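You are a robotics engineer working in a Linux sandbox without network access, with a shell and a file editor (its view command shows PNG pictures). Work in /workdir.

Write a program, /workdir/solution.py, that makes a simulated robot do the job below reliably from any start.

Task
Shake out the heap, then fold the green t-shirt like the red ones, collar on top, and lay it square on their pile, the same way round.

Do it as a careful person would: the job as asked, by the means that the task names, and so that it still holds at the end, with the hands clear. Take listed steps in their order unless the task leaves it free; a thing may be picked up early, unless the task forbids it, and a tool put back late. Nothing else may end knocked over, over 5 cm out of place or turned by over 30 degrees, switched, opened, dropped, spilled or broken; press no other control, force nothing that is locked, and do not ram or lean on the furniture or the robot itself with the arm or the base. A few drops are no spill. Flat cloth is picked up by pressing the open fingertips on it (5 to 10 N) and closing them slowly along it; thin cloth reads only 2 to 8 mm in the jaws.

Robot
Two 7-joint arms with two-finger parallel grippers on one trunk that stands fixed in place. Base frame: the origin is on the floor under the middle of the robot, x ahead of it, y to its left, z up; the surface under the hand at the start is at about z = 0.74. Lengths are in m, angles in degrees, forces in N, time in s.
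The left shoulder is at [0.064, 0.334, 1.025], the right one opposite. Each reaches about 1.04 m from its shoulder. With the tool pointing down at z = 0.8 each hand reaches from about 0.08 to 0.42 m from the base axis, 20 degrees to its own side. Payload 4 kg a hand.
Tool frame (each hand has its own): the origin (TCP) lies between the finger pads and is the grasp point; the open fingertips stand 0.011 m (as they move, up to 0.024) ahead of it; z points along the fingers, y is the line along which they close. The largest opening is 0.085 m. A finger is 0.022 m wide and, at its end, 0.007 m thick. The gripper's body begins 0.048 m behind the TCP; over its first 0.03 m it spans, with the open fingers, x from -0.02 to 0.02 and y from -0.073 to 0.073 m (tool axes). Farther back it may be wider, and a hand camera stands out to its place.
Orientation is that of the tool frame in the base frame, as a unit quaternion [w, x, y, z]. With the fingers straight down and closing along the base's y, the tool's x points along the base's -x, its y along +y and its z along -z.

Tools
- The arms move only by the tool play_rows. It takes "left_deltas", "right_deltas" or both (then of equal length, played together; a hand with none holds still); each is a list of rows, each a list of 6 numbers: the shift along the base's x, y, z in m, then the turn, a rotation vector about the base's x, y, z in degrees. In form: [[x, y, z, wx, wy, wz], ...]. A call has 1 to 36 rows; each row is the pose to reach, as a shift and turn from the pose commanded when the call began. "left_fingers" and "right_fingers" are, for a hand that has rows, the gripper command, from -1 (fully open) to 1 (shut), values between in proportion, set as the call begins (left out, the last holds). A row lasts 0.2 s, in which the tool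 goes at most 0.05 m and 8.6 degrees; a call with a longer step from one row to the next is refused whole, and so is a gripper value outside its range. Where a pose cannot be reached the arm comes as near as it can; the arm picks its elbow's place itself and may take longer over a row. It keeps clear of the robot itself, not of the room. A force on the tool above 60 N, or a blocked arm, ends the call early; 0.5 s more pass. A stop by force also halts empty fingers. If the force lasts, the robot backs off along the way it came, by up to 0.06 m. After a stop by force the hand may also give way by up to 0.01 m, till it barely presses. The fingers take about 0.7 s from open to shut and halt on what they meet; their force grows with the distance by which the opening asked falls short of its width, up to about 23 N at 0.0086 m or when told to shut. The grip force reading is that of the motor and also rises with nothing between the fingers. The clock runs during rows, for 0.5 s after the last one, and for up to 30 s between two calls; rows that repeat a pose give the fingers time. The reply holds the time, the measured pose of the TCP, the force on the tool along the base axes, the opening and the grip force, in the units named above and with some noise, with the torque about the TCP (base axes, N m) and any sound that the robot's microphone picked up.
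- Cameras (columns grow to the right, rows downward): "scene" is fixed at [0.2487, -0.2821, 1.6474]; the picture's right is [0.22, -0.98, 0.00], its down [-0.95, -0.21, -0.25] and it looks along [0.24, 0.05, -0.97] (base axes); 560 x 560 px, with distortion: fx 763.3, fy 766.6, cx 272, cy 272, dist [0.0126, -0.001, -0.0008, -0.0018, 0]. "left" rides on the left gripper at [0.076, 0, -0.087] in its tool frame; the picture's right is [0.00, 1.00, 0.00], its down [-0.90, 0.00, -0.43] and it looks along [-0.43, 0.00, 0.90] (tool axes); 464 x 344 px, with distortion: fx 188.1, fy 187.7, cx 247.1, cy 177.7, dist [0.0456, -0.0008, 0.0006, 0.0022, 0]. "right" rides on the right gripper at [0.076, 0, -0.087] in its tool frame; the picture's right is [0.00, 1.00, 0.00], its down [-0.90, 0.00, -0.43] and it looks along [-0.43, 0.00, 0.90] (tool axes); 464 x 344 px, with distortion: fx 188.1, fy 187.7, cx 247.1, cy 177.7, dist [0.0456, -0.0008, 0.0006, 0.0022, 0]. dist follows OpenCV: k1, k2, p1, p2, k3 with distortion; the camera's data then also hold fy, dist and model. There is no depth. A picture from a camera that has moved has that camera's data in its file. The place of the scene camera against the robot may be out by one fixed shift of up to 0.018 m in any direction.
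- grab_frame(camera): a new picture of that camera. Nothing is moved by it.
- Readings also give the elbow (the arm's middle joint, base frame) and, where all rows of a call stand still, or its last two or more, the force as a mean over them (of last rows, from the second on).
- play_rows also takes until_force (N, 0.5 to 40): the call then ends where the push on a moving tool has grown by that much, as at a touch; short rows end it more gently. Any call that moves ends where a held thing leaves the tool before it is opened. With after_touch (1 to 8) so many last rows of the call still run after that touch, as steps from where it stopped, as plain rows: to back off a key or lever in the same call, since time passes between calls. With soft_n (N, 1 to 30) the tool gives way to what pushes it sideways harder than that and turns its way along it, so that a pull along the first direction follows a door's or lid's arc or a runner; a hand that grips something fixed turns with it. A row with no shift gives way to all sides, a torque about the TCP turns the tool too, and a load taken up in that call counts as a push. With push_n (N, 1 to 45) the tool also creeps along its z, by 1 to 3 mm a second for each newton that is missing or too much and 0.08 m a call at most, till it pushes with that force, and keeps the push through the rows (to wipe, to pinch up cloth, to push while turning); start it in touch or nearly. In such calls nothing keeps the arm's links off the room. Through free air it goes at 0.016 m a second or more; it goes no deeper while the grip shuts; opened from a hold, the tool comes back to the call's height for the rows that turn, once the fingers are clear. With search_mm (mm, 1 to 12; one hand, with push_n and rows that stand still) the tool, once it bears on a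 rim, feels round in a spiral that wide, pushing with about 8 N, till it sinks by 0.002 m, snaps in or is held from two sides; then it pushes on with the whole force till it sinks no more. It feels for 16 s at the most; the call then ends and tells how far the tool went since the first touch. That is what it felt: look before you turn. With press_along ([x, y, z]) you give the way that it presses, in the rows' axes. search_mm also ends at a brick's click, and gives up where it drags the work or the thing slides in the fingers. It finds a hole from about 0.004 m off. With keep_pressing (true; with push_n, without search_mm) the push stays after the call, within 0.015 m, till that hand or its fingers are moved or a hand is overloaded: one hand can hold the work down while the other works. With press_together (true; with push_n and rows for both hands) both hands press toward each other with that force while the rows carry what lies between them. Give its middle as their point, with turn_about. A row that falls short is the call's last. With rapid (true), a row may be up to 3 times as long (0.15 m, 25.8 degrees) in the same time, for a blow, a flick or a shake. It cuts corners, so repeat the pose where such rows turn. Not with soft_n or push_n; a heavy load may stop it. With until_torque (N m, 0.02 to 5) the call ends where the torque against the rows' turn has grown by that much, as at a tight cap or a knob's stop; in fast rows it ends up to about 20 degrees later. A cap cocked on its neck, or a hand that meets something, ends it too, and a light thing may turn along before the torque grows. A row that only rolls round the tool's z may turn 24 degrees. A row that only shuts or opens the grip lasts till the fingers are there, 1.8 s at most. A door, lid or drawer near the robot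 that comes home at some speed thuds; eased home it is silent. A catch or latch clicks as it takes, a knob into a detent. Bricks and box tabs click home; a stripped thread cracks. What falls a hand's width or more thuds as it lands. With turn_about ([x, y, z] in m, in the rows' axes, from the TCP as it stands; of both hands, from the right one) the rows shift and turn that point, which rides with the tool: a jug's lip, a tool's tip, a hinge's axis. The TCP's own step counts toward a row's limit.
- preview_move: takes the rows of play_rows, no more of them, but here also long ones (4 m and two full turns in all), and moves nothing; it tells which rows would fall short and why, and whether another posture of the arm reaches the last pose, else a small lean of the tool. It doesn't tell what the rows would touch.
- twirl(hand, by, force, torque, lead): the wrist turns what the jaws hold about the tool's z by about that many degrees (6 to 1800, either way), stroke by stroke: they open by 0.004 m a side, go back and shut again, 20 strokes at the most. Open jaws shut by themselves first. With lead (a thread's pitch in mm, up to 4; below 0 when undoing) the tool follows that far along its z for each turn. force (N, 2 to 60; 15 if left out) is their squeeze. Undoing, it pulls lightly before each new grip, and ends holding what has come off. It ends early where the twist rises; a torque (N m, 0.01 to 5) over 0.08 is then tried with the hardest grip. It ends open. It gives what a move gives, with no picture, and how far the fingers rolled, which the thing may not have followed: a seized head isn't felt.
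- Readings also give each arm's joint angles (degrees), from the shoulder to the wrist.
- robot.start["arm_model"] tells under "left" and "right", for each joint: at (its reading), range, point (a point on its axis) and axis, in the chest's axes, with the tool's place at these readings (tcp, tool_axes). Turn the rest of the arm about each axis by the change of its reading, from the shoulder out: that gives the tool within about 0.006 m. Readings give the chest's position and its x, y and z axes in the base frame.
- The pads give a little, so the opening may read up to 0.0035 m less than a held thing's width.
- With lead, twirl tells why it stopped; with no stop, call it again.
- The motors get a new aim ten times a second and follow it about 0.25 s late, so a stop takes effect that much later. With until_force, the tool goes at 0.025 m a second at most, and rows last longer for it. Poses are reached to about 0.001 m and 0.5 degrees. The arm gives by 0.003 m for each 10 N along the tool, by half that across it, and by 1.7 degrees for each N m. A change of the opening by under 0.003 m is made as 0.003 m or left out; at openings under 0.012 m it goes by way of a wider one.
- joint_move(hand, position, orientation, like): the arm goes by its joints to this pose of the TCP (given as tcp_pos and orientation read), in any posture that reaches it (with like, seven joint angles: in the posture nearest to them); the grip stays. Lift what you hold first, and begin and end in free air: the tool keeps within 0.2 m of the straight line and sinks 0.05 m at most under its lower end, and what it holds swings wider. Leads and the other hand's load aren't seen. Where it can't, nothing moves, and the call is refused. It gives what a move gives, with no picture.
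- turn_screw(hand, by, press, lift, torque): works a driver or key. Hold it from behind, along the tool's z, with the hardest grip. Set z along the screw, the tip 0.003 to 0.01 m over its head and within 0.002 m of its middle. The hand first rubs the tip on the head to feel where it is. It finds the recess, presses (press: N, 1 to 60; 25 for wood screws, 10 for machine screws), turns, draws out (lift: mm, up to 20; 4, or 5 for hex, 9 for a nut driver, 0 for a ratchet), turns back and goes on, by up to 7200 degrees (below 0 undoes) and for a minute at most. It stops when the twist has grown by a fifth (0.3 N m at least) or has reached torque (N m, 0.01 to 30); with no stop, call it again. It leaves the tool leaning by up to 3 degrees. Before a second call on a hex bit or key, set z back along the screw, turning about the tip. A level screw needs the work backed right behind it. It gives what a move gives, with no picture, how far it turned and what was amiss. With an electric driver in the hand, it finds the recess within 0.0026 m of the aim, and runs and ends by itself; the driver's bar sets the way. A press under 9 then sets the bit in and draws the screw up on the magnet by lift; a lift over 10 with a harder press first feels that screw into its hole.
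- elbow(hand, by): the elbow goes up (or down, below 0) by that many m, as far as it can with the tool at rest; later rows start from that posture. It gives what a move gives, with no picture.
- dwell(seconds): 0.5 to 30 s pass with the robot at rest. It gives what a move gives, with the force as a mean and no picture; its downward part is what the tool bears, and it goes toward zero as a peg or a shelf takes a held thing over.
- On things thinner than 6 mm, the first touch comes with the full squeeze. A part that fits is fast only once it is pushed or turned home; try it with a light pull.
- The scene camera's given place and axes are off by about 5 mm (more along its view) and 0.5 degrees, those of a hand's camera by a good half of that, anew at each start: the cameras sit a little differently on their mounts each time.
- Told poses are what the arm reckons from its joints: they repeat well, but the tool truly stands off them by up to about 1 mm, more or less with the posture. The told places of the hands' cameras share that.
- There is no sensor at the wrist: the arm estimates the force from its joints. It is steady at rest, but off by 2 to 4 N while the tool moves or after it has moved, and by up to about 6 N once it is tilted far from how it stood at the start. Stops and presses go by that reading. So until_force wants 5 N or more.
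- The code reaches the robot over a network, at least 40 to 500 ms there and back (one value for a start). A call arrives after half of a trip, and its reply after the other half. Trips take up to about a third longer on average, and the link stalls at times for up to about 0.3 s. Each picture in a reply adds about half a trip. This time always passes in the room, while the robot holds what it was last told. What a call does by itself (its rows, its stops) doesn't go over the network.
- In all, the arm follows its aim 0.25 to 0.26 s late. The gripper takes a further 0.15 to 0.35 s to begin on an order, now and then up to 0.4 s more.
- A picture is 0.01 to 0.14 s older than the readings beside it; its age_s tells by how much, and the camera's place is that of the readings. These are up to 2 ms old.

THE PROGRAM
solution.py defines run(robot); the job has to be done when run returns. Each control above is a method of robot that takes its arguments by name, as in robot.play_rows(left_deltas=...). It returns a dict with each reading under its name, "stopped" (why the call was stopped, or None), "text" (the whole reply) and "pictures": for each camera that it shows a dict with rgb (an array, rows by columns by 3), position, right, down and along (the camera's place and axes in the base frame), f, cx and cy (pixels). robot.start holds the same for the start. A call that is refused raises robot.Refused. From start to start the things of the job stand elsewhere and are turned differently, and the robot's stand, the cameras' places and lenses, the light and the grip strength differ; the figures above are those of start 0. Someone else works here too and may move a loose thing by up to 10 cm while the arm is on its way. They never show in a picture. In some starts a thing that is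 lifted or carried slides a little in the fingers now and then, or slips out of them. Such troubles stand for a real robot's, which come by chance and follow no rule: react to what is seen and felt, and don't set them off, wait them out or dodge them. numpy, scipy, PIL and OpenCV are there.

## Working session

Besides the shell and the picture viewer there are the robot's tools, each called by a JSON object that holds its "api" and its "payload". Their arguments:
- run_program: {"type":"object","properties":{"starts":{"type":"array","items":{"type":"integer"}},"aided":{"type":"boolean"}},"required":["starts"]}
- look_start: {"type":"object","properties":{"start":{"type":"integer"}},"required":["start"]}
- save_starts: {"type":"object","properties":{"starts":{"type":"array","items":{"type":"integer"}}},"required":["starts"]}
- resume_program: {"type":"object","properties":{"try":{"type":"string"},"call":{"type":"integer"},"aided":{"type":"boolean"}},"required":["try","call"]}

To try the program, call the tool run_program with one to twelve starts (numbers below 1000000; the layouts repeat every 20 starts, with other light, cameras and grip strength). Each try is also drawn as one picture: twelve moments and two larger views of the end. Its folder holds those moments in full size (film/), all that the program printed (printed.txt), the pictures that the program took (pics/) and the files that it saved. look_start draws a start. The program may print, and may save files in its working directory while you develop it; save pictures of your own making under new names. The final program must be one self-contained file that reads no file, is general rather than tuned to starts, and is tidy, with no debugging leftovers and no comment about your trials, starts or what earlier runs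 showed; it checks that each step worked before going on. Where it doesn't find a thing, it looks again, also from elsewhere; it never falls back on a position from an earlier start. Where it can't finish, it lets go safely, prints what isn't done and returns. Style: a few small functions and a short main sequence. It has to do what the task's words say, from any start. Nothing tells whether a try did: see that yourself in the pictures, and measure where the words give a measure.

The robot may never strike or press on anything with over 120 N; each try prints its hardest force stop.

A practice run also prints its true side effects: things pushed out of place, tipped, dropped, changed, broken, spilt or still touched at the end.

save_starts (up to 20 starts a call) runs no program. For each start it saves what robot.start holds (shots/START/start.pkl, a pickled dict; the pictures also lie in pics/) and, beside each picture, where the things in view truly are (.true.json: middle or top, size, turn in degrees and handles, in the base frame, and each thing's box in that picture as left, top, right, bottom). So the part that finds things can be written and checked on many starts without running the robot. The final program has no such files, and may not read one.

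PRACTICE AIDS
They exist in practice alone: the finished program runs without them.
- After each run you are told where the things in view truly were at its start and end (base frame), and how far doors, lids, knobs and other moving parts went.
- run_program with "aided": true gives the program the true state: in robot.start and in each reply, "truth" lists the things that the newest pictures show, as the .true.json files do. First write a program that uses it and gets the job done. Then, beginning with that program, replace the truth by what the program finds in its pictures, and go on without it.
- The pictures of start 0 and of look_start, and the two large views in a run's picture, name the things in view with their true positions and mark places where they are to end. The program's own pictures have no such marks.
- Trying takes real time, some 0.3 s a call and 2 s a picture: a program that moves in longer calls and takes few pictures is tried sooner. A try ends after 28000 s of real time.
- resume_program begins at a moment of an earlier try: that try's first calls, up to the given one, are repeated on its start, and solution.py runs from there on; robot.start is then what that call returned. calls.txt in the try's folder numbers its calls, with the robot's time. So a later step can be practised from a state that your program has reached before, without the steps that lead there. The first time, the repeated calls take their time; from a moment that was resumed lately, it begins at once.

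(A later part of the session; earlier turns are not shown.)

{"api": "run_program", "payload": {"starts": [0,1,4,3,5,2,6,7,8,9,13,12], "aided": true}}

```text
start 0: the program ran to its end; ended at 184 s after 89 calls; force stops 0; side effects: none; picture: runs/018_start0/film.png
truly, at the start (base frame, m): green t-shirt middle [0.492, -0.402, 0.77], its own corners (two of the hem, then the upper outer ends) [[0.562, -0.394, 0.742], [0.507, -0.401, 0.741], [0.455, -0.301, 0.741], [0.551, -0.478, 0.741]], the middle of its top edge [0.405, -0.376, 0.744], 20% lying open; folded red t-shirt middle [0.497, -0.013, 0.771], turned -83.0 degrees; folded red t-shirt middle [0.509, -0.004, 0.75], turned -86.0 degrees
truly, at the end (base frame, m): green t-shirt middle [0.477, -0.012, 0.797], its own corners (two of the hem, then the upper outer ends) [[0.514, 0.033, 0.783], [0.526, -0.062, 0.783], [0.51, -0.086, 0.782], [0.49, 0.03, 0.782]], the middle of its top edge [0.599, 0.004, 0.783], 29% lying open; folded red t-shirt middle [0.5, -0.019, 0.771], turned -79.0 degrees; folded red t-shirt middle [0.509, -0.005, 0.75], turned -84.0 degrees; address label middle [0.408, 0.26, 0.815], turned -90.0 degrees
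truly, parts that move: red mailer right inner wall turns from 90 (shut) to 0 (open) degrees: 0 at the start, 0 to 0 on the way, 0 at the end; red mailer right wall top turns from 90 (shut) to 0 (open) degrees: 0 at the start, 0 to 0 on the way, 0 at the end; red mailer right outer wall turns from 90 (shut) to 0 (open) degrees: -0 at the start, -0 to -0 on the way, -0 at the end; red mailer right front ear turns from 90 (shut) to 0 (open) degrees: -0 at the start, -0 to -0 on the way, -0 at the end; red mailer right lid wing turns from 90 (shut) to 0 (open) degrees: 0 at the start, 0 to 0 on the way, 0 at the end; red mailer right back ear turns from 90 (shut) to 0 (open) degrees: 0 at the start, 0 to 0 on the way, 0 at the end

start 1: the program ran to its end; ended at 170 s after 78 calls; force stops 0; side effects: none; picture: runs/018_start1/film.png
truly, at the start (base frame, m): green t-shirt middle [0.491, -0.403, 0.77], its own corners (two of the hem, then the upper outer ends) [[0.562, -0.395, 0.742], [0.507, -0.401, 0.741], [0.455, -0.301, 0.741], [0.551, -0.478, 0.741]], the middle of its top edge [0.405, -0.376, 0.744], 20% lying open; folded red t-shirt middle [0.429, 0.011, 0.771], turned -70.0 degrees; folded red t-shirt middle [0.437, 0.021, 0.75], turned -73.0 degrees; address label middle [0.408, 0.26, 0.815], turned -90.0 degrees; label feeder middle [0.451, 0.26, 0.777], turned -90.0 degrees
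truly, at the end (base frame, m): green t-shirt middle [0.422, 0.007, 0.796], its own corners (two of the hem, then the upper outer ends) [[0.427, 0.098, 0.783], [0.533, -0.045, 0.784], [0.447, 0.003, 0.787], [0.426, 0.061, 0.787]], the middle of its top edge [0.521, 0.043, 0.788], 29% lying open; folded red t-shirt middle [0.429, 0.011, 0.771], turned -70.0 degrees; address label middle [0.408, 0.26, 0.815], turned -90.0 degrees; folded red t-shirt middle [0.437, 0.021, 0.75], turned -73.0 degrees
truly, parts that move: red mailer right inner wall turns from 90 (shut) to 0 (open) degrees: 0 at the start, 0 to 0 on the way, 0 at the end; red mailer right wall top turns from 90 (shut) to 0 (open) degrees: 0 at the start, 0 to 0 on the way, 0 at the end; red mailer right lid wing turns from 90 (shut) to 0 (open) degrees: 0 at the start, 0 to 0 on the way, 0 at the end; red mailer right outer wall turns from 90 (shut) to 0 (open) degrees: -0 at the start, -0 to -0 on the way, -0 at the end; red mailer right front ear turns from 90 (shut) to 0 (open) degrees: -0 at the start, -0 to -0 on the way, -0 at the end; red mailer right back ear turns from 90 (shut) to 0 (open) degrees: 0 at the start, 0 to 0 on the way, 0 at the end

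start 4: the program ran to its end; ended at 158 s after 76 calls; force stops 0; side effects: none; picture: runs/018_start4/film.png
truly, at the start (base frame, m): green t-shirt middle [0.609, -0.427, 0.77], its own corners (two of the hem, then the upper outer ends) [[0.538, -0.435, 0.742], [0.593, -0.429, 0.741], [0.645, -0.529, 0.741], [0.549, -0.352, 0.741]], the middle of its top edge [0.695, -0.454, 0.744], 20% lying open; folded red t-shirt middle [0.58, -0.047, 0.771], turned -62.0 degrees; folded red t-shirt middle [0.586, -0.043, 0.75], turned -64.0 degrees; address label middle [0.508, 0.21, 0.815], turned -90.0 degrees; label feeder middle [0.551, 0.21, 0.777], turned -90.0 degrees
truly, at the end (base frame, m): green t-shirt middle [0.575, -0.042, 0.791], its own corners (two of the hem, then the upper outer ends) [[0.557, 0.075, 0.751], [0.659, -0.113, 0.764], [0.646, -0.03, 0.782], [0.603, 0.017, 0.783]], the middle of its top edge [0.686, 0.006, 0.773], 36% lying open; address label middle [0.508, 0.21, 0.815], turned -90.0 degrees; folded red t-shirt middle [0.58, -0.047, 0.771], turned -62.0 degrees; folded red t-shirt middle [0.586, -0.043, 0.75], turned -64.0 degrees
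truly, parts that move: red mailer right inner wall turns from 90 (shut) to 0 (open) degrees: 0 at the start, 0 to 0 on the way, 0 at the end; red mailer right wall top turns from 90 (shut) to 0 (open) degrees: 0 at the start, 0 to 0 on the way, 0 at the end; red mailer right front ear turns from 90 (shut) to 0 (open) degrees: -0 at the start, -0 to -0 on the way, -0 at the end; red mailer right outer wall turns from 90 (shut) to 0 (open) degrees: -0 at the start, -0 to -0 on the way, -0 at the end

start 3: the program ran to its end; ended at 198 s after 95 calls; force stops 0; side effects: none; picture: runs/018_start3/film.png
truly, at the start (base frame, m): green t-shirt middle [0.491, -0.303, 0.77], its own corners (two of the hem, then the upper outer ends) [[0.562, -0.295, 0.742], [0.507, -0.301, 0.741], [0.455, -0.201, 0.741], [0.551, -0.378, 0.741]], the middle of its top edge [0.405, -0.276, 0.744], 20% lying open; folded red t-shirt middle [0.46, 0.074, 0.771], turned -97.0 degrees; folded red t-shirt middle [0.47, 0.071, 0.75], turned -99.0 degrees
truly, at the end (base frame, m): green t-shirt middle [0.442, 0.076, 0.797], its own corners (two of the hem, then the upper outer ends) [[0.503, 0.154, 0.786], [0.471, -0.034, 0.774], [0.457, -0.011, 0.788], [0.435, 0.13, 0.784]], the middle of its top edge [0.56, 0.08, 0.785], 28% lying open; folded red t-shirt middle [0.461, 0.074, 0.771], turned -96.0 degrees; folded red t-shirt middle [0.47, 0.071, 0.75], turned -99.0 degrees
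truly, parts that move: red mailer right inner wall turns from 90 (shut) to 0 (open) degrees: 0 at the start, 0 to 0 on the way, 0 at the end; red mailer right wall top turns from 90 (shut) to 0 (open) degrees: 0 at the start, 0 to 0 on the way, 0 at the end; red mailer right outer wall turns from 90 (shut) to 0 (open) degrees: -0 at the start, -0 to -0 on the way, -0 at the end; red mailer right front ear turns from 90 (shut) to 0 (open) degrees: -0 at the start, -0 to -0 on the way, -0 at the end; red mailer right back ear turns from 90 (shut) to 0 (open) degrees: 0 at the start, 0 to 0 on the way, 0 at the end; red mailer right lid wing turns from 90 (shut) to 0 (open) degrees: 0 at the start, 0 to 0 on the way, 0 at the end

start 5: the program ran to its end; ended at 166 s after 81 calls; force stops 0; side effects: none; picture: runs/018_start5/film.png
truly, at the start (base frame, m): green t-shirt middle [0.559, -0.277, 0.77], its own corners (two of the hem, then the upper outer ends) [[0.488, -0.285, 0.742], [0.543, -0.279, 0.741], [0.595, -0.379, 0.741], [0.499, -0.202, 0.741]], the middle of its top edge [0.645, -0.304, 0.744], 20% lying open; folded red t-shirt middle [0.485, 0.101, 0.771], turned -75.0 degrees; folded red t-shirt middle [0.495, 0.113, 0.75], turned -78.0 degrees; address label middle [0.458, 0.36, 0.815], turned -90.0 degrees
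truly, at the end (base frame, m): green t-shirt middle [0.471, 0.1, 0.795], its own corners (two of the hem, then the upper outer ends) [[0.471, 0.207, 0.756], [0.554, 0.029, 0.783], [0.533, 0.015, 0.782], [0.442, 0.199, 0.771]], the middle of its top edge [0.585, 0.127, 0.784], 29% lying open; folded red t-shirt middle [0.486, 0.1, 0.771], turned -73.0 degrees; folded red t-shirt middle [0.495, 0.112, 0.75], turned -77.0 degrees; address label middle [0.458, 0.36, 0.815], turned -90.0 degrees
truly, parts that move: red mailer right inner wall turns from 90 (shut) to 0 (open) degrees: 0 at the start, 0 to 0 on the way, 0 at the end; red mailer right wall top turns from 90 (shut) to 0 (open) degrees: 0 at the start, 0 to 0 on the way, 0 at the end; red mailer right lid wing turns from 90 (shut) to 0 (open) degrees: 0 at the start, 0 to 0 on the way, 0 at the end; red mailer right outer wall turns from 90 (shut) to 0 (open) degrees: -0 at the start, -0 to -0 on the way, -0 at the end; red mailer right front ear turns from 90 (shut) to 0 (open) degrees: -0 at the start, -0 to -0 on the way, -0 at the end; red mailer right back ear turns from 90 (shut) to 0 (open) degrees: 0 at the start, 0 to 0 on the way, 0 at the end

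start 2: the program ran to its end; ended at 170 s after 82 calls; force stops 0; side effects: none; picture: runs/018_start2/film.png
truly, at the start (base frame, m): green t-shirt middle [0.559, -0.327, 0.77], its own corners (two of the hem, then the upper outer ends) [[0.488, -0.335, 0.742], [0.543, -0.329, 0.741], [0.595, -0.429, 0.741], [0.499, -0.252, 0.741]], the middle of its top edge [0.645, -0.354, 0.744], 20% lying open; folded red t-shirt middle [0.489, 0.053, 0.771], turned -90.0 degrees; folded red t-shirt middle [0.499, 0.055, 0.75], turned -93.0 degrees; address label middle [0.458, 0.31, 0.815], turned -90.0 degrees; label feeder middle [0.501, 0.31, 0.777], turned -90.0 degrees; shirt basket middle [0.844, 0.08, 0.782], turned -83.0 degrees
truly, at the end (base frame, m): green t-shirt middle [0.494, 0.043, 0.792], its own corners (two of the hem, then the upper outer ends) [[0.542, 0.151, 0.781], [0.526, -0.045, 0.766], [0.56, -0.011, 0.793], [0.543, 0.075, 0.782]], the middle of its top edge [0.612, 0.041, 0.766], 35% lying open; folded red t-shirt middle [0.489, 0.053, 0.771], turned -90.0 degrees; folded red t-shirt middle [0.499, 0.055, 0.75], turned -93.0 degrees; address label middle [0.458, 0.31, 0.815], turned -90.0 degrees

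start 6: the program ran to its end; ended at 139 s after 56 calls; force stops 0; side effects: none; picture: runs/018_start6/film.png
truly, at the start (base frame, m): green t-shirt middle [0.609, -0.277, 0.77], its own corners (two of the hem, then the upper outer ends) [[0.538, -0.285, 0.742], [0.593, -0.279, 0.741], [0.645, -0.379, 0.741], [0.549, -0.202, 0.741]], the middle of its top edge [0.695, -0.304, 0.744], 20% lying open; folded red t-shirt middle [0.493, 0.029, 0.771], turned -65.0 degrees; folded red t-shirt middle [0.5, 0.035, 0.75], turned -68.0 degrees
truly, at the end (base frame, m): green t-shirt middle [0.512, -0.447, 0.747], its own corners (two of the hem, then the upper outer ends) [[0.608, -0.606, 0.754], [0.423, -0.66, 0.769], [0.5, -0.44, 0.749], [0.65, -0.268, 0.769]], the middle of its top edge [0.436, -0.267, 0.743], 70% lying open; folded red t-shirt middle [0.493, 0.029, 0.771], turned -65.0 degrees; folded red t-shirt middle [0.5, 0.035, 0.75], turned -68.0 degrees; address label middle [0.508, 0.36, 0.815], turned -90.0 degrees; label feeder middle [0.551, 0.36, 0.777], turned -90.0 degrees

start 7: the program ran to its end; ended at 193 s after 96 calls; force stops 0; side effects: none; picture: runs/018_start7/film.png
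truly, at the start (base frame, m): green t-shirt middle [0.491, -0.403, 0.77], its own corners (two of the hem, then the upper outer ends) [[0.562, -0.395, 0.742], [0.507, -0.401, 0.741], [0.455, -0.301, 0.741], [0.551, -0.478, 0.741]], the middle of its top edge [0.405, -0.376, 0.744], 20% lying open; folded red t-shirt middle [0.408, 0.059, 0.771], turned -96.0 degrees; address label middle [0.408, 0.26, 0.815], turned -90.0 degrees; label feeder middle [0.451, 0.26, 0.777], turned -90.0 degrees
truly, at the end (base frame, m): green t-shirt middle [0.397, 0.066, 0.796], its own corners (two of the hem, then the upper outer ends) [[0.433, 0.118, 0.783], [0.421, -0.047, 0.786], [0.42, -0.018, 0.796], [0.411, 0.123, 0.783]], the middle of its top edge [0.511, 0.063, 0.784], 28% lying open; folded red t-shirt middle [0.414, 0.049, 0.771], turned -88.0 degrees; address label middle [0.408, 0.26, 0.815], turned -90.0 degrees; folded red t-shirt middle [0.421, 0.055, 0.75], turned -95.0 degrees
truly, parts that move: red mailer right inner wall turns from 90 (shut) to 0 (open) degrees: 0 at the start, 0 to 0 on the way, 0 at the end; red mailer right wall top turns from 90 (shut) to 0 (open) degrees: 0 at the start, 0 to 0 on the way, 0 at the end; red mailer right outer wall turns from 90 (shut) to 0 (open) degrees: -0 at the start, -0 to -0 on the way, -0 at the end; red mailer right front ear turns from 90 (shut) to 0 (open) degrees: -0 at the start, -0 to -0 on the way, -0 at the end; red mailer right back ear turns from 90 (shut) to 0 (open) degrees: 0 at the start, 0 to 0 on the way, 0 at the end; red mailer front wall turns from 90 (shut) to 0 (open) degrees: 0 at the start, 0 to 0 on the way, 0 at the end; red mailer lid turns from 90 (shut) to 0 (open) degrees: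 -0 at the start, -0 to -0 on the way, -0 at the end; red mailer right lid wing turns from 90 (shut) to 0 (open) degrees: 0 at the start, 0 to 0 on the way, 0 at the end

start 8: the program ran to its end; ended at 207 s after 96 calls; force stops 0; side effects: none; picture: runs/018_start8/film.png
truly, at the start (base frame, m): green t-shirt middle [0.492, -0.302, 0.77], its own corners (two of the hem, then the upper outer ends) [[0.562, -0.294, 0.742], [0.507, -0.301, 0.741], [0.455, -0.201, 0.741], [0.551, -0.378, 0.741]], the middle of its top edge [0.405, -0.276, 0.744], 20% lying open; folded red t-shirt middle [0.435, 0.06, 0.771], turned -100.0 degrees; folded red t-shirt middle [0.445, 0.057, 0.75], turned -102.0 degrees; address label middle [0.408, 0.36, 0.815], turned -90.0 degrees
truly, at the end (base frame, m): green t-shirt middle [0.437, 0.086, 0.793], its own corners (two of the hem, then the upper outer ends) [[0.496, 0.184, 0.742], [0.481, 0.035, 0.783], [0.476, 0.078, 0.792], [0.49, 0.128, 0.782]], the middle of its top edge [0.552, 0.044, 0.78], 34% lying open; folded red t-shirt middle [0.435, 0.06, 0.771], turned -100.0 degrees; folded red t-shirt middle [0.445, 0.057, 0.75], turned -102.0 degrees
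truly, parts that move: red mailer right inner wall turns from 90 (shut) to 0 (open) degrees: 0 at the start, 0 to 0 on the way, 0 at the end; red mailer right wall top turns from 90 (shut) to 0 (open) degrees: 0 at the start, 0 to 0 on the way, 0 at the end; red mailer right outer wall turns from 90 (shut) to 0 (open) degrees: -0 at the start, -0 to -0 on the way, -0 at the end

start 9: the program ran to its end; ended at 227 s after 91 calls; force stops 0; side effects: none; picture: runs/018_start9/film.png
truly, at the start (base frame, m): green t-shirt middle [0.509, -0.377, 0.77], its own corners (two of the hem, then the upper outer ends) [[0.438, -0.385, 0.742], [0.493, -0.379, 0.741], [0.545, -0.479, 0.741], [0.449, -0.302, 0.741]], the middle of its top edge [0.595, -0.404, 0.744], 20% lying open; folded red t-shirt middle [0.377, -0.014, 0.771], turned -65.0 degrees; folded red t-shirt middle [0.385, -0.008, 0.75], turned -68.0 degrees; shirt basket middle [0.801, -0.035, 0.782], turned -76.0 degrees; label feeder middle [0.451, 0.26, 0.777], turned -90.0 degrees
truly, at the end (base frame, m): green t-shirt middle [0.375, -0.016, 0.796], its own corners (two of the hem, then the upper outer ends) [[0.38, 0.061, 0.786], [0.493, -0.004, 0.783], [0.432, -0.052, 0.783], [0.348, 0.046, 0.783]], the middle of its top edge [0.467, 0.044, 0.787], 28% lying open; folded red t-shirt middle [0.383, -0.018, 0.771], turned -61.0 degrees; folded red t-shirt middle [0.387, -0.012, 0.75], turned -65.0 degrees; address label middle [0.408, 0.26, 0.815], turned -90.0 degrees
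truly, parts that move: red mailer right inner wall turns from 90 (shut) to 0 (open) degrees: 0 at the start, 0 to 0 on the way, 0 at the end; red mailer right wall top turns from 90 (shut) to 0 (open) degrees: 0 at the start, 0 to 0 on the way, 0 at the end; red mailer right outer wall turns from 90 (shut) to 0 (open) degrees: -0 at the start, -0 to -0 on the way, -0 at the end; red mailer right back ear turns from 90 (shut) to 0 (open) degrees: 0 at the start, 0 to 0 on the way, 0 at the end; red mailer right front ear turns from 90 (shut) to 0 (open) degrees: -0 at the start, -0 to -0 on the way, -0 at the end; red mailer right lid wing turns from 90 (shut) to 0 (open) degrees: 0 at the start, 0 to 0 on the way, 0 at the end

start 13: the program ran to its end; ended at 185 s after 93 calls; force stops 0; side effects: none; picture: runs/018_start13/film.png
truly, at the start (base frame, m): green t-shirt middle [0.509, -0.327, 0.77], its own corners (two of the hem, then the upper outer ends) [[0.438, -0.335, 0.742], [0.493, -0.329, 0.741], [0.545, -0.429, 0.741], [0.449, -0.252, 0.741]], the middle of its top edge [0.595, -0.354, 0.744], 20% lying open; folded red t-shirt middle [0.406, 0.107, 0.771], turned -79.0 degrees; folded red t-shirt middle [0.416, 0.119, 0.75], turned -82.0 degrees; address label middle [0.408, 0.31, 0.815], turned -90.0 degrees; label feeder middle [0.451, 0.31, 0.777], turned -90.0 degrees
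truly, at the end (base frame, m): green t-shirt middle [0.395, 0.099, 0.796], its own corners (two of the hem, then the upper outer ends) [[0.407, 0.21, 0.788], [0.451, 0.004, 0.774], [0.411, 0.006, 0.779], [0.385, 0.167, 0.787]], the middle of its top edge [0.507, 0.117, 0.791], 27% lying open; folded red t-shirt middle [0.406, 0.107, 0.771], turned -79.0 degrees; address label middle [0.408, 0.31, 0.815], turned -90.0 degrees; folded red t-shirt middle [0.416, 0.119, 0.75], turned -82.0 degrees
truly, parts that move: red mailer right inner wall turns from 90 (shut) to 0 (open) degrees: 0 at the start, 0 to 0 on the way, 0 at the end; red mailer right wall top turns from 90 (shut) to 0 (open) degrees: 0 at the start, 0 to 0 on the way, 0 at the end; red mailer right lid wing turns from 90 (shut) to 0 (open) degrees: 0 at the start, 0 to 0 on the way, 0 at the end; red mailer right outer wall turns from 90 (shut) to 0 (open) degrees: -0 at the start, -0 to -0 on the way, -0 at the end; red mailer right front ear turns from 90 (shut) to 0 (open) degrees: -0 at the start, -0 to -0 on the way, -0 at the end; red mailer front wall turns from 90 (shut) to 0 (open) degrees: 0 at the start, 0 to 0 on the way, 0 at the end; red mailer back wall turns from 90 (shut) to 0 (open) degrees: -0 at the start, -0 to -0 on the way, -0 at the end; red mailer right back ear turns from 90 (shut) to 0 (open) degrees: 0 at the start, 0 to 0 on the way, 0 at the end

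start 12: the program ran to its end; ended at 216 s after 97 calls; force stops 0; side effects: none; picture: runs/018_start12/film.png
truly, at the start (base frame, m): green t-shirt middle [0.542, -0.352, 0.77], its own corners (two of the hem, then the upper outer ends) [[0.612, -0.344, 0.742], [0.557, -0.351, 0.741], [0.505, -0.251, 0.741], [0.601, -0.428, 0.741]], the middle of its top edge [0.455, -0.326, 0.744], 20% lying open; folded red t-shirt middle [0.522, 0.028, 0.771], turned -89.0 degrees; folded red t-shirt middle [0.532, 0.032, 0.75], turned -92.0 degrees; address label middle [0.458, 0.31, 0.815], turned -90.0 degrees; label feeder middle [0.501, 0.31, 0.777], turned -90.0 degrees
truly, at the end (base frame, m): green t-shirt middle [0.53, 0.025, 0.793], its own corners (two of the hem, then the upper outer ends) [[0.582, 0.139, 0.76], [0.587, -0.062, 0.758], [0.622, -0.022, 0.782], [0.571, 0.047, 0.784]], the middle of its top edge [0.648, 0.039, 0.774], 34% lying open; folded red t-shirt middle [0.522, 0.028, 0.771], turned -89.0 degrees; folded red t-shirt middle [0.532, 0.032, 0.75], turned -92.0 degrees; address label middle [0.458, 0.31, 0.815], turned -90.0 degrees
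```

```bash
cd /workdir; for n in 0 1 3 5 6 7 9 13 4 2 8 12; do echo "== $n"; grep "^fit\|^strip\|^edge\|^result\|MISHAP" runs/018_start$n/log.txt | tail -12; done
```

```text
== 0
fit m0.16 o0.01 a0.026 top 0.01 hem 0.00 up 0 spreads 0 [ 0.312 -0.427] 56
strip 0.4511878398697041 0.8513227686938074
fit m0.50 o0.01 a0.091 top 0.94 hem 0.00 up 0 spreads 0 [ 0.414 -0.629] 36
fit m0.51 o0.02 a0.101 top 0.00 hem 0.83 up 0 spreads 0 [ 0.752 -0.505] 176
fit m0.69 o0.00 a0.128 top 0.92 hem 0.86 up 1 spreads 1 [ 0.741 -0.349] 193
result [ -3. -60.   0.  98.]
result [-10. -12.  -5.  91.]
result [-15.  -4.  -4.   4.]
== 1
fit m0.16 o0.02 a0.026 top 0.01 hem 0.00 up 0 spreads 0 [ 0.319 -0.422] 54
strip 0.4386644053272742 0.8834935740381964
fit m0.55 o0.01 a0.096 top 0.00 hem 0.92 up 0 spreads 0 [ 0.761 -0.498] 172
fit m0.69 o0.00 a0.127 top 0.82 hem 0.93 up 1 spreads 1 [ 0.754 -0.378] 189
result [  2. -67. -15.  86.]
result [  3. -16. -13.  80.]
result [ -2.  -5. -18.   4.]
== 3
fit m0.16 o0.02 a0.026 top 0.00 hem 0.00 up 0 spreads 0 [ 0.317 -0.337] 57
strip 0.386717914051951 0.8652232131297588
fit m0.43 o0.00 a0.083 top 0.88 hem 0.00 up 0 spreads 0 [ 0.408 -0.612] 33
fit m0.48 o0.02 a0.102 top 0.00 hem 0.85 up 0 spreads 0 [ 0.767 -0.486] 184
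fit m0.72 o0.02 a0.133 top 0.95 hem 0.94 up 1 spreads 1 [ 0.75  -0.367] 190
result [ -1. -56.  -5.  94.]
result [ -8. -13.  -7.  67.]
result [-12.  -5. -10.  -0.]
== 5
fit m0.16 o0.01 a0.028 top 0.00 hem 0.00 up 0 spreads 0 [ 0.235 -0.392] 8
strip 0.4463910900932787 0.8350169614290134
fit m0.55 o0.01 a0.101 top 0.00 hem 0.92 up 0 spreads 0 [ 0.758 -0.502] 174
fit m0.75 o0.01 a0.132 top 0.93 hem 0.96 up 1 spreads 1 [ 0.748 -0.375] 189
result [  2. -72.   0.  96.]
result [ -3. -14.  -6.  85.]
result [-7. -6. -8. 10.]
== 6
fit m0.17 o0.01 a0.028 top 0.00 hem 0.00 up 0 spreads 0 [ 0.286 -0.38 ] 6
strip 0.384973320219767 0.8703171782024828
MISHAP the cloth is not in the fingers
fit m0.24 o0.01 a0.048 top 0.55 hem 0.00 up 0 spreads 0 [ 0.509 -0.698] 168
strip 0.38286360869977343 0.880326868876337
fit m0.20 o0.01 a0.046 top 0.57 hem 0.00 up 0 spreads 0 [ 0.526 -0.614] 46
fit m0.34 o0.00 a0.102 top 0.85 hem 0.03 up 0 spreads 0 [ 0.434 -0.255] 289
== 7
fit m0.16 o0.02 a0.027 top 0.01 hem 0.00 up 0 spreads 0 [ 0.32  -0.431] 56
strip 0.4264716162252549 0.9130131554824303
fit m0.53 o0.01 a0.093 top 0.95 hem 0.00 up 0 spreads 0 [ 0.429 -0.625] 39
fit m0.51 o0.01 a0.105 top 0.00 hem 0.94 up 0 spreads 0 [ 0.765 -0.487] 181
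fit m0.75 o0.02 a0.135 top 0.95 hem 0.92 up 1 spreads 1 [ 0.752 -0.364] 190
result [  6. -82.  -2.  93.]
result [-10.  -1.  -7.  91.]
result [-4. -4. -4.  2.]
== 9
fit m0.16 o0.03 a0.026 top 0.09 hem 0.00 up 0 spreads 0 [ 0.346 -0.318] 28
strip 0.4165322616654255 0.8623183989803639
fit m0.49 o0.01 a0.087 top 0.87 hem 0.00 up 0 spreads 0 [ 0.424 -0.554] 30
fit m0.52 o0.01 a0.106 top 0.00 hem 0.74 up 1 spreads 0 [ 0.747 -0.474] 177
fit m0.56 o0.00 a0.119 top 0.73 hem 0.74 up 1 spreads 1 [ 0.737 -0.345] 194
result [  1. -58. -10.  88.]
result [  2. -13.  -6.  62.]
result [-4. -1.  0. -1.]
== 13
fit m0.17 o0.03 a0.028 top 0.22 hem 0.00 up 0 spreads 0 [ 0.617 -0.452] 81
strip 0.43687328615399923 0.833570823702702
fit m0.51 o0.01 a0.094 top 0.95 hem 0.00 up 0 spreads 0 [ 0.414 -0.606] 35
fit m0.52 o0.04 a0.103 top 0.00 hem 0.94 up 0 spreads 0 [ 0.779 -0.49 ] 181
fit m0.71 o0.02 a0.134 top 0.96 hem 0.92 up 1 spreads 1 [ 0.756 -0.37 ] 189
result [  5. -79. -10.  97.]
result [ -0. -18. -10.  81.]
result [ -5. -10. -11.   3.]
== 4
fit m0.16 o0.03 a0.027 top 0.01 hem 0.00 up 0 spreads 0 [ 0.784 -0.402] 236
strip 0.4529429526739271 0.8417456323712693
fit m0.56 o0.01 a0.103 top 0.00 hem 0.92 up 0 spreads 0 [ 0.751 -0.508] 176
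fit m0.71 o0.01 a0.129 top 0.86 hem 0.92 up 1 spreads 1 [ 0.748 -0.371] 190
edge [91 93 92 90 89 87 86 92] [138 167 170 148 149 150 151 151]
edge [89 90 88 85 84 81 80 87] [ 82  83  81  83  86  88  92 113]
strip [ 0.727 -0.377] 10.12997271280949 0.1766480557776401 -0.022295384095258233
result [  2. -25.   6.  30.]
== 2
fit m0.16 o0.02 a0.026 top 0.00 hem 0.00 up 0 spreads 0 [ 0.73 -0.29] 238
strip 0.44851791787870954 0.8348810702561326
fit m0.55 o0.01 a0.102 top 0.00 hem 0.95 up 0 spreads 0 [ 0.757 -0.502] 174
fit m0.73 o0.01 a0.133 top 0.94 hem 0.97 up 1 spreads 1 [ 0.747 -0.37 ] 189
edge [ 87  89  88  86  85  84  85 101] [145 192 187 149 149 150 150 148]
edge [88 88 85 81 79 78 80 97] [ 78  84  86  90  93  94  97 101]
strip [ 0.726 -0.371] 9.30036635090869 0.18074222452847705 -0.02027339847349938
result [  4. -30.   8.  17.]
== 8
fit m0.16 o0.02 a0.027 top 0.00 hem 0.00 up 0 spreads 0 [ 0.322 -0.331] 56
strip 0.44776420493303015 0.8028014419670414
fit m0.51 o0.02 a0.090 top 0.92 hem 0.00 up 0 spreads 0 [ 0.424 -0.635] 37
fit m0.51 o0.01 a0.105 top 0.00 hem 0.90 up 0 spreads 0 [ 0.763 -0.497] 180
fit m0.69 o0.03 a0.133 top 0.92 hem 0.92 up 1 spreads 1 [ 0.752 -0.365] 191
edge [92 96 95 94 93 93 92 93] [140 186 187 154 154 153 153 154]
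edge [91 95 93 91 89 88 87 89] [ 85  88  87  89  90  92 133 144]
strip [ 0.743 -0.369] 10.616071833052473 0.1853853678754117 -0.009474544583508498
result [ 3. -7.  3. 57.]
== 12
fit m0.16 o0.02 a0.027 top 0.00 hem 0.00 up 0 spreads 0 [ 0.367 -0.376] 55
strip 0.40480660947372415 0.938898411148047
MISHAP the cloth is not in the fingers
fit m0.20 o0.08 a0.056 top 0.01 hem 0.00 up 1 spreads 0 [ 0.29  -0.837] 72
strip 0.4494556369028705 0.9030424526086063
fit m0.53 o0.01 a0.099 top 0.00 hem 0.94 up 1 spreads 0 [ 0.765 -0.494] 174
fit m0.72 o0.01 a0.131 top 0.95 hem 0.96 up 1 spreads 1 [ 0.748 -0.364] 190
edge [86 83 80 79 74 70 68 63] [147 174 196 153 153 152 150 147]
edge [80 80 78 75 73 68 63 56] [ 94  93  90  90  91  92  92 104]
strip [ 0.735 -0.36 ] 10.1635607806694 0.17550460809263627 -0.011682973689657502
result [  6. -27.  13.  24.]
```

```bash
cd /workdir; cat src/a_base.py src/b_see.py
```

```text
"""Shake out the green t-shirt, fold it like the red ones and lay it on their pile."""
from contextlib import suppress

import cv2
import numpy as np
from scipy import ndimage
from scipy.spatial import cKDTree
from scipy.spatial.transform import Rotation

# The robot.
HANDS = ("left", "right")
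SHOULDER = {"left": np.array([0.064, 0.334, 1.025]), "right": np.array([0.064, -0.334, 1.025])}
UPPER_ARM, FOREARM, HAND = 0.421, 0.314, 0.334
FINGERTIP = np.array([0, 0, 0.024])
CAMERA = np.array([0.076, 0, -0.087])
DOWN = Rotation.from_quat([0, 1, 0, 0])
REACH = 0.94

# The table, and the grid on which it is seen from above.
TABLE = 0.74
CELL = 0.002
GRID = np.stack(np.meshgrid(1.1 - CELL * np.arange(500), 0.4 - CELL * np.arange(800), indexing="ij"), -1)


class Mishap(Exception):
    """A step did not come out as it should."""


# ---------------------------------------------------------------- geometry

def unit(angle):
    return np.array([np.cos(np.radians(angle)), np.sin(np.radians(angle))])


def heading(v):
    return float(np.degrees(np.arctan2(v[1], v[0])))


def wrap(angle, period=360):
    return (angle + period / 2) % period - period / 2


def length(v):
    return np.linalg.norm(v, axis=-1)


def toward(p, q, by):
    return p + by * (q - p) / length(q - p)


class Frame:
    """Axes on the table: along a heading, and to the left of it."""

    def __init__(self, origin, head):
        self.origin, self.head = np.array(origin, float), head

    def axes(self):
        return np.array([unit(self.head), unit(self.head + 90)])

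    def place(self, q):
        return self.origin + np.asarray(q) @ self.axes()

    def local(self, p):
        return (np.asarray(p) - self.origin) @ self.axes().T


# ---------------------------------------------------------------- the arms
# A pose is [x, y, height over the table] of the fingertips, the hand's yaw, and its lean along x and y.

def rotation(q):
    return (Rotation.from_rotvec([q[5], -q[4], 0], degrees=True)
            * Rotation.from_euler("z", q[3], degrees=True) * DOWN)


def bearing(hand, xy):
    return heading(xy - SHOULDER[hand][:2])


def least_lean(hand, xy, height, way):
    """The least lean of the hand toward a heading with which the arm reaches a place."""
    lean = np.radians(np.arange(0, 76))
    axis = np.c_[np.outer(np.sin(lean), unit(way)), -np.cos(lean)]
    wrist = np.r_[xy, TABLE + height] - SHOULDER[hand] - HAND * axis
    far = length(wrist)
    bend = np.arccos(np.clip((far ** 2 + FOREARM ** 2 - UPPER_ARM ** 2) / (2 * far * FOREARM), -1, 1))
    flex = np.arctan2(wrist[:, 2], length(wrist[:, :2])) - bend + np.pi / 2 - lean
    return float(np.argmin(np.maximum(far - 0.678, 0) + np.maximum(flex - np.radians(100), 0)))


def pose(hand, xy, height, yaw=None, lean=0, way=None):
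    """A pose within the arm's reach; left to itself the hand leans outward with its camera on top."""
    out = bearing(hand, np.asarray(xy))
    way = out if way is None else way
    yaw = way + 180 if yaw is None else np.clip(yaw, out + 15, out + 330)
    return np.r_[xy, height, yaw, max(lean, least_lean(hand, xy, height, way)) * unit(way)]


def command(gap):
    return 1 - 2 * gap / 0.085


class Arms:
    """The robot's controls in terms of poses."""

    def __init__(self, robot):
        self.robot, self.state = robot, robot.start

    def tool(self, hand):
        w, x, y, z = self.state[hand + "_orientation"]
        return np.array(self.state[hand + "_tcp_pos"]), Rotation.from_quat([x, y, z, w])

    def pose(self, hand):
        tcp, turn = self.tool(hand)
        tip, axis = tcp + turn.apply(FINGERTIP) - [0, 0, TABLE], turn.apply([0, 0, 1])
        lean = np.degrees(np.arccos(np.clip(-axis[2], -1, 1))) * unit(heading(axis))
        spin = Rotation.from_rotvec([-lean[1], lean[0], 0], degrees=True) * turn
        middle = bearing(hand, tip[:2]) + 172
        return np.r_[tip, middle + wrap(heading(spin.apply([-1, 0, 0])) - middle), lean]

    def gap(self, hand):
        return self.state[hand + "_finger_gap"]

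    def play(self, **orders):
        self.state = self.robot.play_rows(**orders)
        return self.state["stopped"]

    def rows(self, hand, poses):
        tcp, turn = self.tool(hand)
        return [np.r_[q[:3] + [0, 0, TABLE] - rotation(q).apply(FINGERTIP) - tcp,
                      (rotation(q) * turn.inv()).as_rotvec(degrees=True)].tolist() for q in poses]

    def move(self, ways, speed=1.0, gap=None):
        """Take the hands together through their lists of poses. A speed of 1 is the fastest plain one."""
        legs = {h: np.array([self.pose(h), *way]) for h, way in ways.items()}
        steps = [np.diff(q, axis=0) for q in legs.values()]
        cost = np.max([np.maximum(length(d[:, :3]) / 0.045, length(d[:, 3:]) / 8) for d in steps], 0) + 1e-6
        clock = np.r_[0, np.cumsum(np.ceil(cost / speed))]
        ticks = np.arange(1, clock[-1] + 1)
        path = {h: np.array([np.interp(ticks, clock, c) for c in q.T]).T for h, q in legs.items()}
        extra = {} if gap is None else {h + "_fingers": command(gap[h] if isinstance(gap, dict) else gap) for h in ways}
        for i in range(0, len(ticks), 36):
            rows = {h + "_deltas": self.rows(h, q[i:i + 36]) for h, q in path.items()}
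            stopped = self.play(**rows, **extra, rapid=bool(speed > 1))
            miss = max(length(self.pose(h)[:3] - q[i:i + 36][-1, :3]) for h, q in path.items())
            if stopped or miss > 0.012: note("  move", list(ways), "speed", speed, "miss %.3f" % miss, stopped, [self.state[h + "_joint angles"] for h in ways], "")  #dbg
            if speed > 1 and (stopped or miss > 0.012):
                return self.move({h: way[-1:] for h, way in ways.items()})
            if stopped or miss > 0.04:
                raise Mishap(stopped or "an arm fell short")

    def park(self, poses):
        """Go to poses high over the table, and there set right any arm whose elbow or wrist has strayed."""
        self.move({h: [q] for h, q in poses.items()}, 2.2)
        for hand, q in poses.items():
            joints, out = np.array(self.state[hand + "_joint angles"]), bearing(hand, q[:2])
            like = ([-out, 10, 0, 90, 0, 80, out + 180 - q[3]] if hand == "left"
                    else [out - 25, 20, -30, 60, 15, 100, q[3] - out - 190])
            if joints[5] < 0 or abs(joints[2] - like[2]) > (30 if hand == "left" else 15):
                with suppress(self.robot.Refused):
                    self.state = self.robot.joint_move(hand=hand, like=np.round(like).tolist(),
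                                                       position=self.state[hand + "_tcp_pos"],
                                                       orientation=self.state[hand + "_orientation"])
                note("  reset", hand, joints, self.state[hand + "_joint angles"])  #dbg

    def fingers(self, hands, gap, rows=1, **orders):
        self.play(**{h + "_deltas": [[0] * 6] * rows for h in hands},
                  **{h + "_fingers": command(gap[h] if isinstance(gap, dict) else gap) for h in hands}, **orders)

    def picture(self, hand):
        return self.robot.grab_frame(camera=hand)["pictures"][hand]


# ---------------------------------------------------------------- seeing

def project(pic, points):
    q = (points - pic["position"]) @ np.array([pic["right"], pic["down"], pic["along"]]).T
    x, y = (np.clip(q[..., k] / np.maximum(q[..., 2], 1e-3), -3, 3) for k in (0, 1))
    k1, k2, p1, p2, _ = pic["dist"]
    r2 = x * x + y * y
    gain = 1 + k1 * r2 + k2 * r2 * r2
    return (pic["cx"] + pic["f"] * (x * gain + 2 * p1 * x * y + p2 * (r2 + 2 * x * x)),
            pic["cy"] + pic["fy"] * (y * gain + p1 * (r2 + 2 * y * y) + 2 * p2 * x * y))


def plan_view(arms, hand, height):
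    """A hand camera's picture laid on the grid, and how steeply it sees each cell (0: not at all)."""
    pic = arms.picture(hand)
    tcp, turn = arms.tool(hand)
    finger_row = project(pic, tcp + turn.apply([0.013, 0, 0.026]))[1]
    coarse = GRID[2::5, 2::5]
    cells = np.dstack([coarse, np.full(coarse.shape[:2], TABLE + height)])
    rays = pic["position"] - cells
    u, v, steep = (cv2.resize(c.astype(np.float32), None, fx=5, fy=5)
                   for c in (*project(pic, cells), rays[..., 2] / length(rays)))
    seen = (u > 1) & (u < pic["rgb"].shape[1] - 2) & (v > 1) & (v < finger_row)
    return cv2.remap(pic["rgb"], u, v, cv2.INTER_LINEAR) * seen[..., None], steep * seen


def channels(rgb):
    return cv2.GaussianBlur(rgb.astype(np.float32), (0, 0), 0.8).transpose(2, 0, 1)


def is_green(rgb):
    r, g, b = channels(rgb)
    return (g > 1.1 * r + 3) & (g > 0.95 * b)


def is_red(rgb):
    r, g, b = channels(rgb)
    return (r > 1.6 * g + 3) & (b > 0.85 * g)


def grow(mask, cells):
    disc = cv2.getStructuringElement(cv2.MORPH_ELLIPSE, (2 * abs(cells) + 1,) * 2)
    return (cv2.dilate if cells > 0 else cv2.erode)(mask.astype(np.uint8), disc) > 0


def patches(mask):
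    """The connected patches of a mask with their holes filled, the largest first."""
    clean = grow(grow(mask, -1), 1)
    rings = cv2.findContours(grow(grow(clean, 2), -2).astype(np.uint8), cv2.RETR_EXTERNAL, cv2.CHAIN_APPROX_NONE)[0]
    return [cv2.fillPoly(np.zeros(mask.shape, np.uint8), [ring], 1) > 0
            for ring in sorted(rings, key=cv2.contourArea, reverse=True) if cv2.contourArea(ring) > 250]


def viewpoint(hand, xy, height, yaw=None):
    """A pose from which the hand's camera has a place in the middle of its free view."""
    q, shoulder = pose(hand, xy, height, yaw), SHOULDER[hand][:2]
    for _ in range(6):
        eye, ray = rotation(q).apply([CAMERA - FINGERTIP, [-0.11, 0, 1]])
        spot = q[:2] + (xy - q[:2] - eye[:2] + ray[:2] * (height + eye[2]) / ray[2]) / 2
        q = pose(hand, toward(shoulder, spot, max(length(spot - shoulder), 0.38)), height, yaw)
    return q


def rest(hand):
    return pose(hand, [0.36, 0.12], 0.3, 130) if hand == "left" else pose(hand, [0.42, -0.55], 0.3, 150)


def outline(mask):
    """Border points of a patch, with their outward normals."""
    ring = max(cv2.findContours(mask.astype(np.uint8), cv2.RETR_EXTERNAL, cv2.CHAIN_APPROX_NONE)[0], key=len)[:, 0]
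    p = ndimage.gaussian_filter1d(GRID[ring[:, 1], ring[:, 0]], 1.5, axis=0, mode="wrap")
    t = np.roll(p, -3, 0) - np.roll(p, 3, 0)
    normal = np.c_[t[:, 1], -t[:, 0]] / (length(t)[:, None] + 1e-9)
    return p + normal * CELL / 2, normal


# One half of the flat shirt, as (down from the collar, out from the middle).
NECK, SEAM, SLEEVE, CUFF, ARMPIT, HEM = np.array(
    [(0.015, 0), (0.043, 0.139), (0.106, 0.254), (0.192, 0.207), (0.178, 0.158), (0.418, 0.155)])
HALF = np.array([NECK, (0.011, 0.03), (0, 0.054), (0.012, 0.062), SEAM, SLEEVE, CUFF, ARMPIT, HEM, (HEM[0], 0)])


def pattern():
    """Points a centimetre apart round the flat shirt, with their outward normals."""
    ring = np.r_[HALF, HALF[-2::-1] * [1, -1]]
    run = np.r_[0, np.cumsum(length(np.diff(ring, axis=0)))]
    s = np.linspace(0, run[-1], int(run[-1] / 0.01), endpoint=False)
    before, points, after = (np.array([np.interp((s + d) % run[-1], run, c) for c in ring.T]).T
                             for d in (-0.005, 0, 0.005))
    t = after - before
    return points, np.c_[-t[:, 1], t[:, 0]] / length(t)[:, None]


PATTERN, NORMALS = pattern()


class Shirt(Frame):
    """The flat shirt's pattern drawn onto a patch's border: from the collar toward the hem."""

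    def __init__(self, origin, head, border, body):
        super().__init__(origin, head)
        for reach in (0.025, 0.02, 0.015, 0.012, 0.01, 0.01):
            p, n, middle = self.place(PATTERN), NORMALS @ self.axes(), self.place([0.2, 0])
            off, k = border.query(np.c_[p, 0.02 * n])
            arm, weight = p - middle, np.exp(-(off / reach) ** 2)
            slope = np.c_[n, arm[:, 0] * n[:, 1] - arm[:, 1] * n[:, 0]]
            error = ((border.data[k, :2] - p) * n).sum(1)
            step = np.linalg.solve(slope.T * weight @ slope + np.diag([0.1, 0.1, 0.003]), slope.T @ (weight * error))
            self.head += np.degrees(step[2])
            self.origin = middle + step[:2] - 0.2 * unit(self.head)
        off, _ = border.query(np.c_[self.place(PATTERN), 0.02 * NORMALS @ self.axes()])
        self.match = np.exp(-(off / 0.016) ** 2)
        self.outside = np.mean([cv2.pointPolygonTest(PATTERN.astype(np.float32), tuple(q), False) < 0
                                for q in self.local(body)])

    def flat_at(self, q, radius=0.05):
        """How well the border follows the pattern round one of its points, from 0 to 1."""
        return float(self.match[length(PATTERN - q) < radius].mean())


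def fit_shirt(mask):
    p, n = outline(mask)
    border = cKDTree(np.c_[p, 0.02 * n])
    corner, votes = p.mean(0) - 0.5, []
    for head in range(0, 360, 5):
        axes = Frame([0, 0], head).axes()
        i, j = np.nonzero(n[::3] @ (NORMALS @ axes).T > 0.95)
        origins = p[::3][i] - PATTERN[j] @ axes - corner
        count = ndimage.gaussian_filter(np.histogram2d(*origins.T, 125, [[0, 1], [0, 1]])[0], 1)
        peak = np.array(np.unravel_index(count.argmax(), count.shape))
        votes.append((count.max(), head, corner + (peak + 0.5) / 125))
    votes.sort(key=lambda v: -v[0])
    fits = [Shirt(origin, head, border, GRID[mask][::20]) for _, head, origin in votes[:24]]
    return max(fits, key=lambda s: s.match.mean() - 0.5 * s.outside)


def survey(arms, xy, height=0.003):
    """Look at the green shirt from above until all of it has been seen; gives its patch and the picture."""
    search = [(0.55, -0.25), (0.55, -0.8), (0.75, -0.5), (0.35, -0.5), (0.5, 0.0)]
    rgb, steep = np.zeros(GRID.shape[:2] + (3,), np.uint8), np.zeros(GRID.shape[:2])
    for _ in range(6):
        arms.park({"left": rest("left"), "right": viewpoint("right", np.array(xy), 0.44, 180)})
        new_rgb, new_steep = plan_view(arms, "right", height)
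        rgb[new_steep > steep] = new_rgb[new_steep > steep]
        steep = np.maximum(steep, new_steep)
        found = patches(is_green(rgb))
        show(arms, rgb, "survey")  #dbg
        if found:
            cut = found[0] & grow(steep == 0, 4)
            if not cut.any():
                return found[0], rgb
            edge = GRID[cut]
            xy = (edge[np.argmax(length(edge - xy))] + xy) / 2
        elif search:
            xy = search.pop(0)
    raise Mishap("the green shirt is not in sight")


def sharpest_corner(mask, rgb, avoid=()):
    """The corner that stands out most. The pale print counts as cloth, lest it notch the border."""
    r, _, b = channels(rgb)
    mask = patches(mask | (grow(mask, 8) & (b > 0.8 * r) & (r > 0)))[0]
    p, _ = outline(mask)
    blunt = cKDTree(GRID[mask]).query_ball_point(p, 0.025, return_length=True) - 600 * length(p - GRID[mask].mean(0))
    for spot in avoid:
        blunt += 500 * (length(p - spot) < 0.09)
    return p[np.argmin(blunt)]


def print_shows(shirt, mask, rgb):
    chest = (np.abs(shirt.local(GRID) - [0.17, 0]) < [0.07, 0.06]).all(-1)
    light = rgb.sum(-1, dtype=float)
    return (chest & mask & (light > 1.5 * np.median(light[mask]))).sum() > 100


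def within(mask, corner, inset):
    """A spot a little inside a corner of a patch, and the heading that leads in."""
    cloth = GRID[mask]
    inside = cloth[length(cloth - corner) < 0.05].mean(0)
    return toward(corner, inside, inset), heading(inside - corner)


def farthest(mask, way, near=None, radius=0.08):
    cloth = GRID[mask]
    if near is not None:
        off = length(cloth - near)
        cloth = cloth[off < max(radius, off.min() + 0.02)]
    return cloth[np.argmax(cloth @ unit(way))]


def box(mask, head):
    """The frame in the middle of the box round a patch, turned about like a heading, and its size."""
    _, _, angle = cv2.minAreaRect((GRID[mask] * 1000).astype(np.float32))
    frame = Frame([0, 0], head + wrap(angle - head, 90))
    low, high = np.percentile(frame.local(GRID[mask]), [0.5, 99.5], axis=0)
    return Frame(frame.place((low + high) / 2), frame.head), high - low + 0.003


PILE_HEIGHT = 0.04


def find_pile(arms, xy=(0.47, 0.0)):
    """The frame of the pile's top shirt, headed toward its collar."""
    search = [(0.55, 0.15), (0.55, -0.15), (0.35, 0.0), (0.7, 0.0)]
    for _ in range(7):
        arms.park({"left": viewpoint("left", np.array(xy), 0.42, 170)})
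        rgb, steep = plan_view(arms, "left", PILE_HEIGHT)
        show(arms, rgb, "pile")  #dbg
        found = [m for m in patches(is_red(rgb)) if m.sum() * CELL ** 2 > 0.012]
        if not found:
            xy = search.pop(0) if search else xy
            continue
        mask = min(found, key=lambda m: length(GRID[m].mean(0) - xy))
        pile, size = box(mask, 10)
        note("pile", pile.origin, pile.head, size)  #dbg
        if length(pile.origin - xy) < 0.06 and not (mask & grow(steep == 0, 4)).any():
            return Frame(pile.place([0.007, 0]), pile.head)
        xy = pile.origin
    raise Mishap("the pile is not in sight")
```

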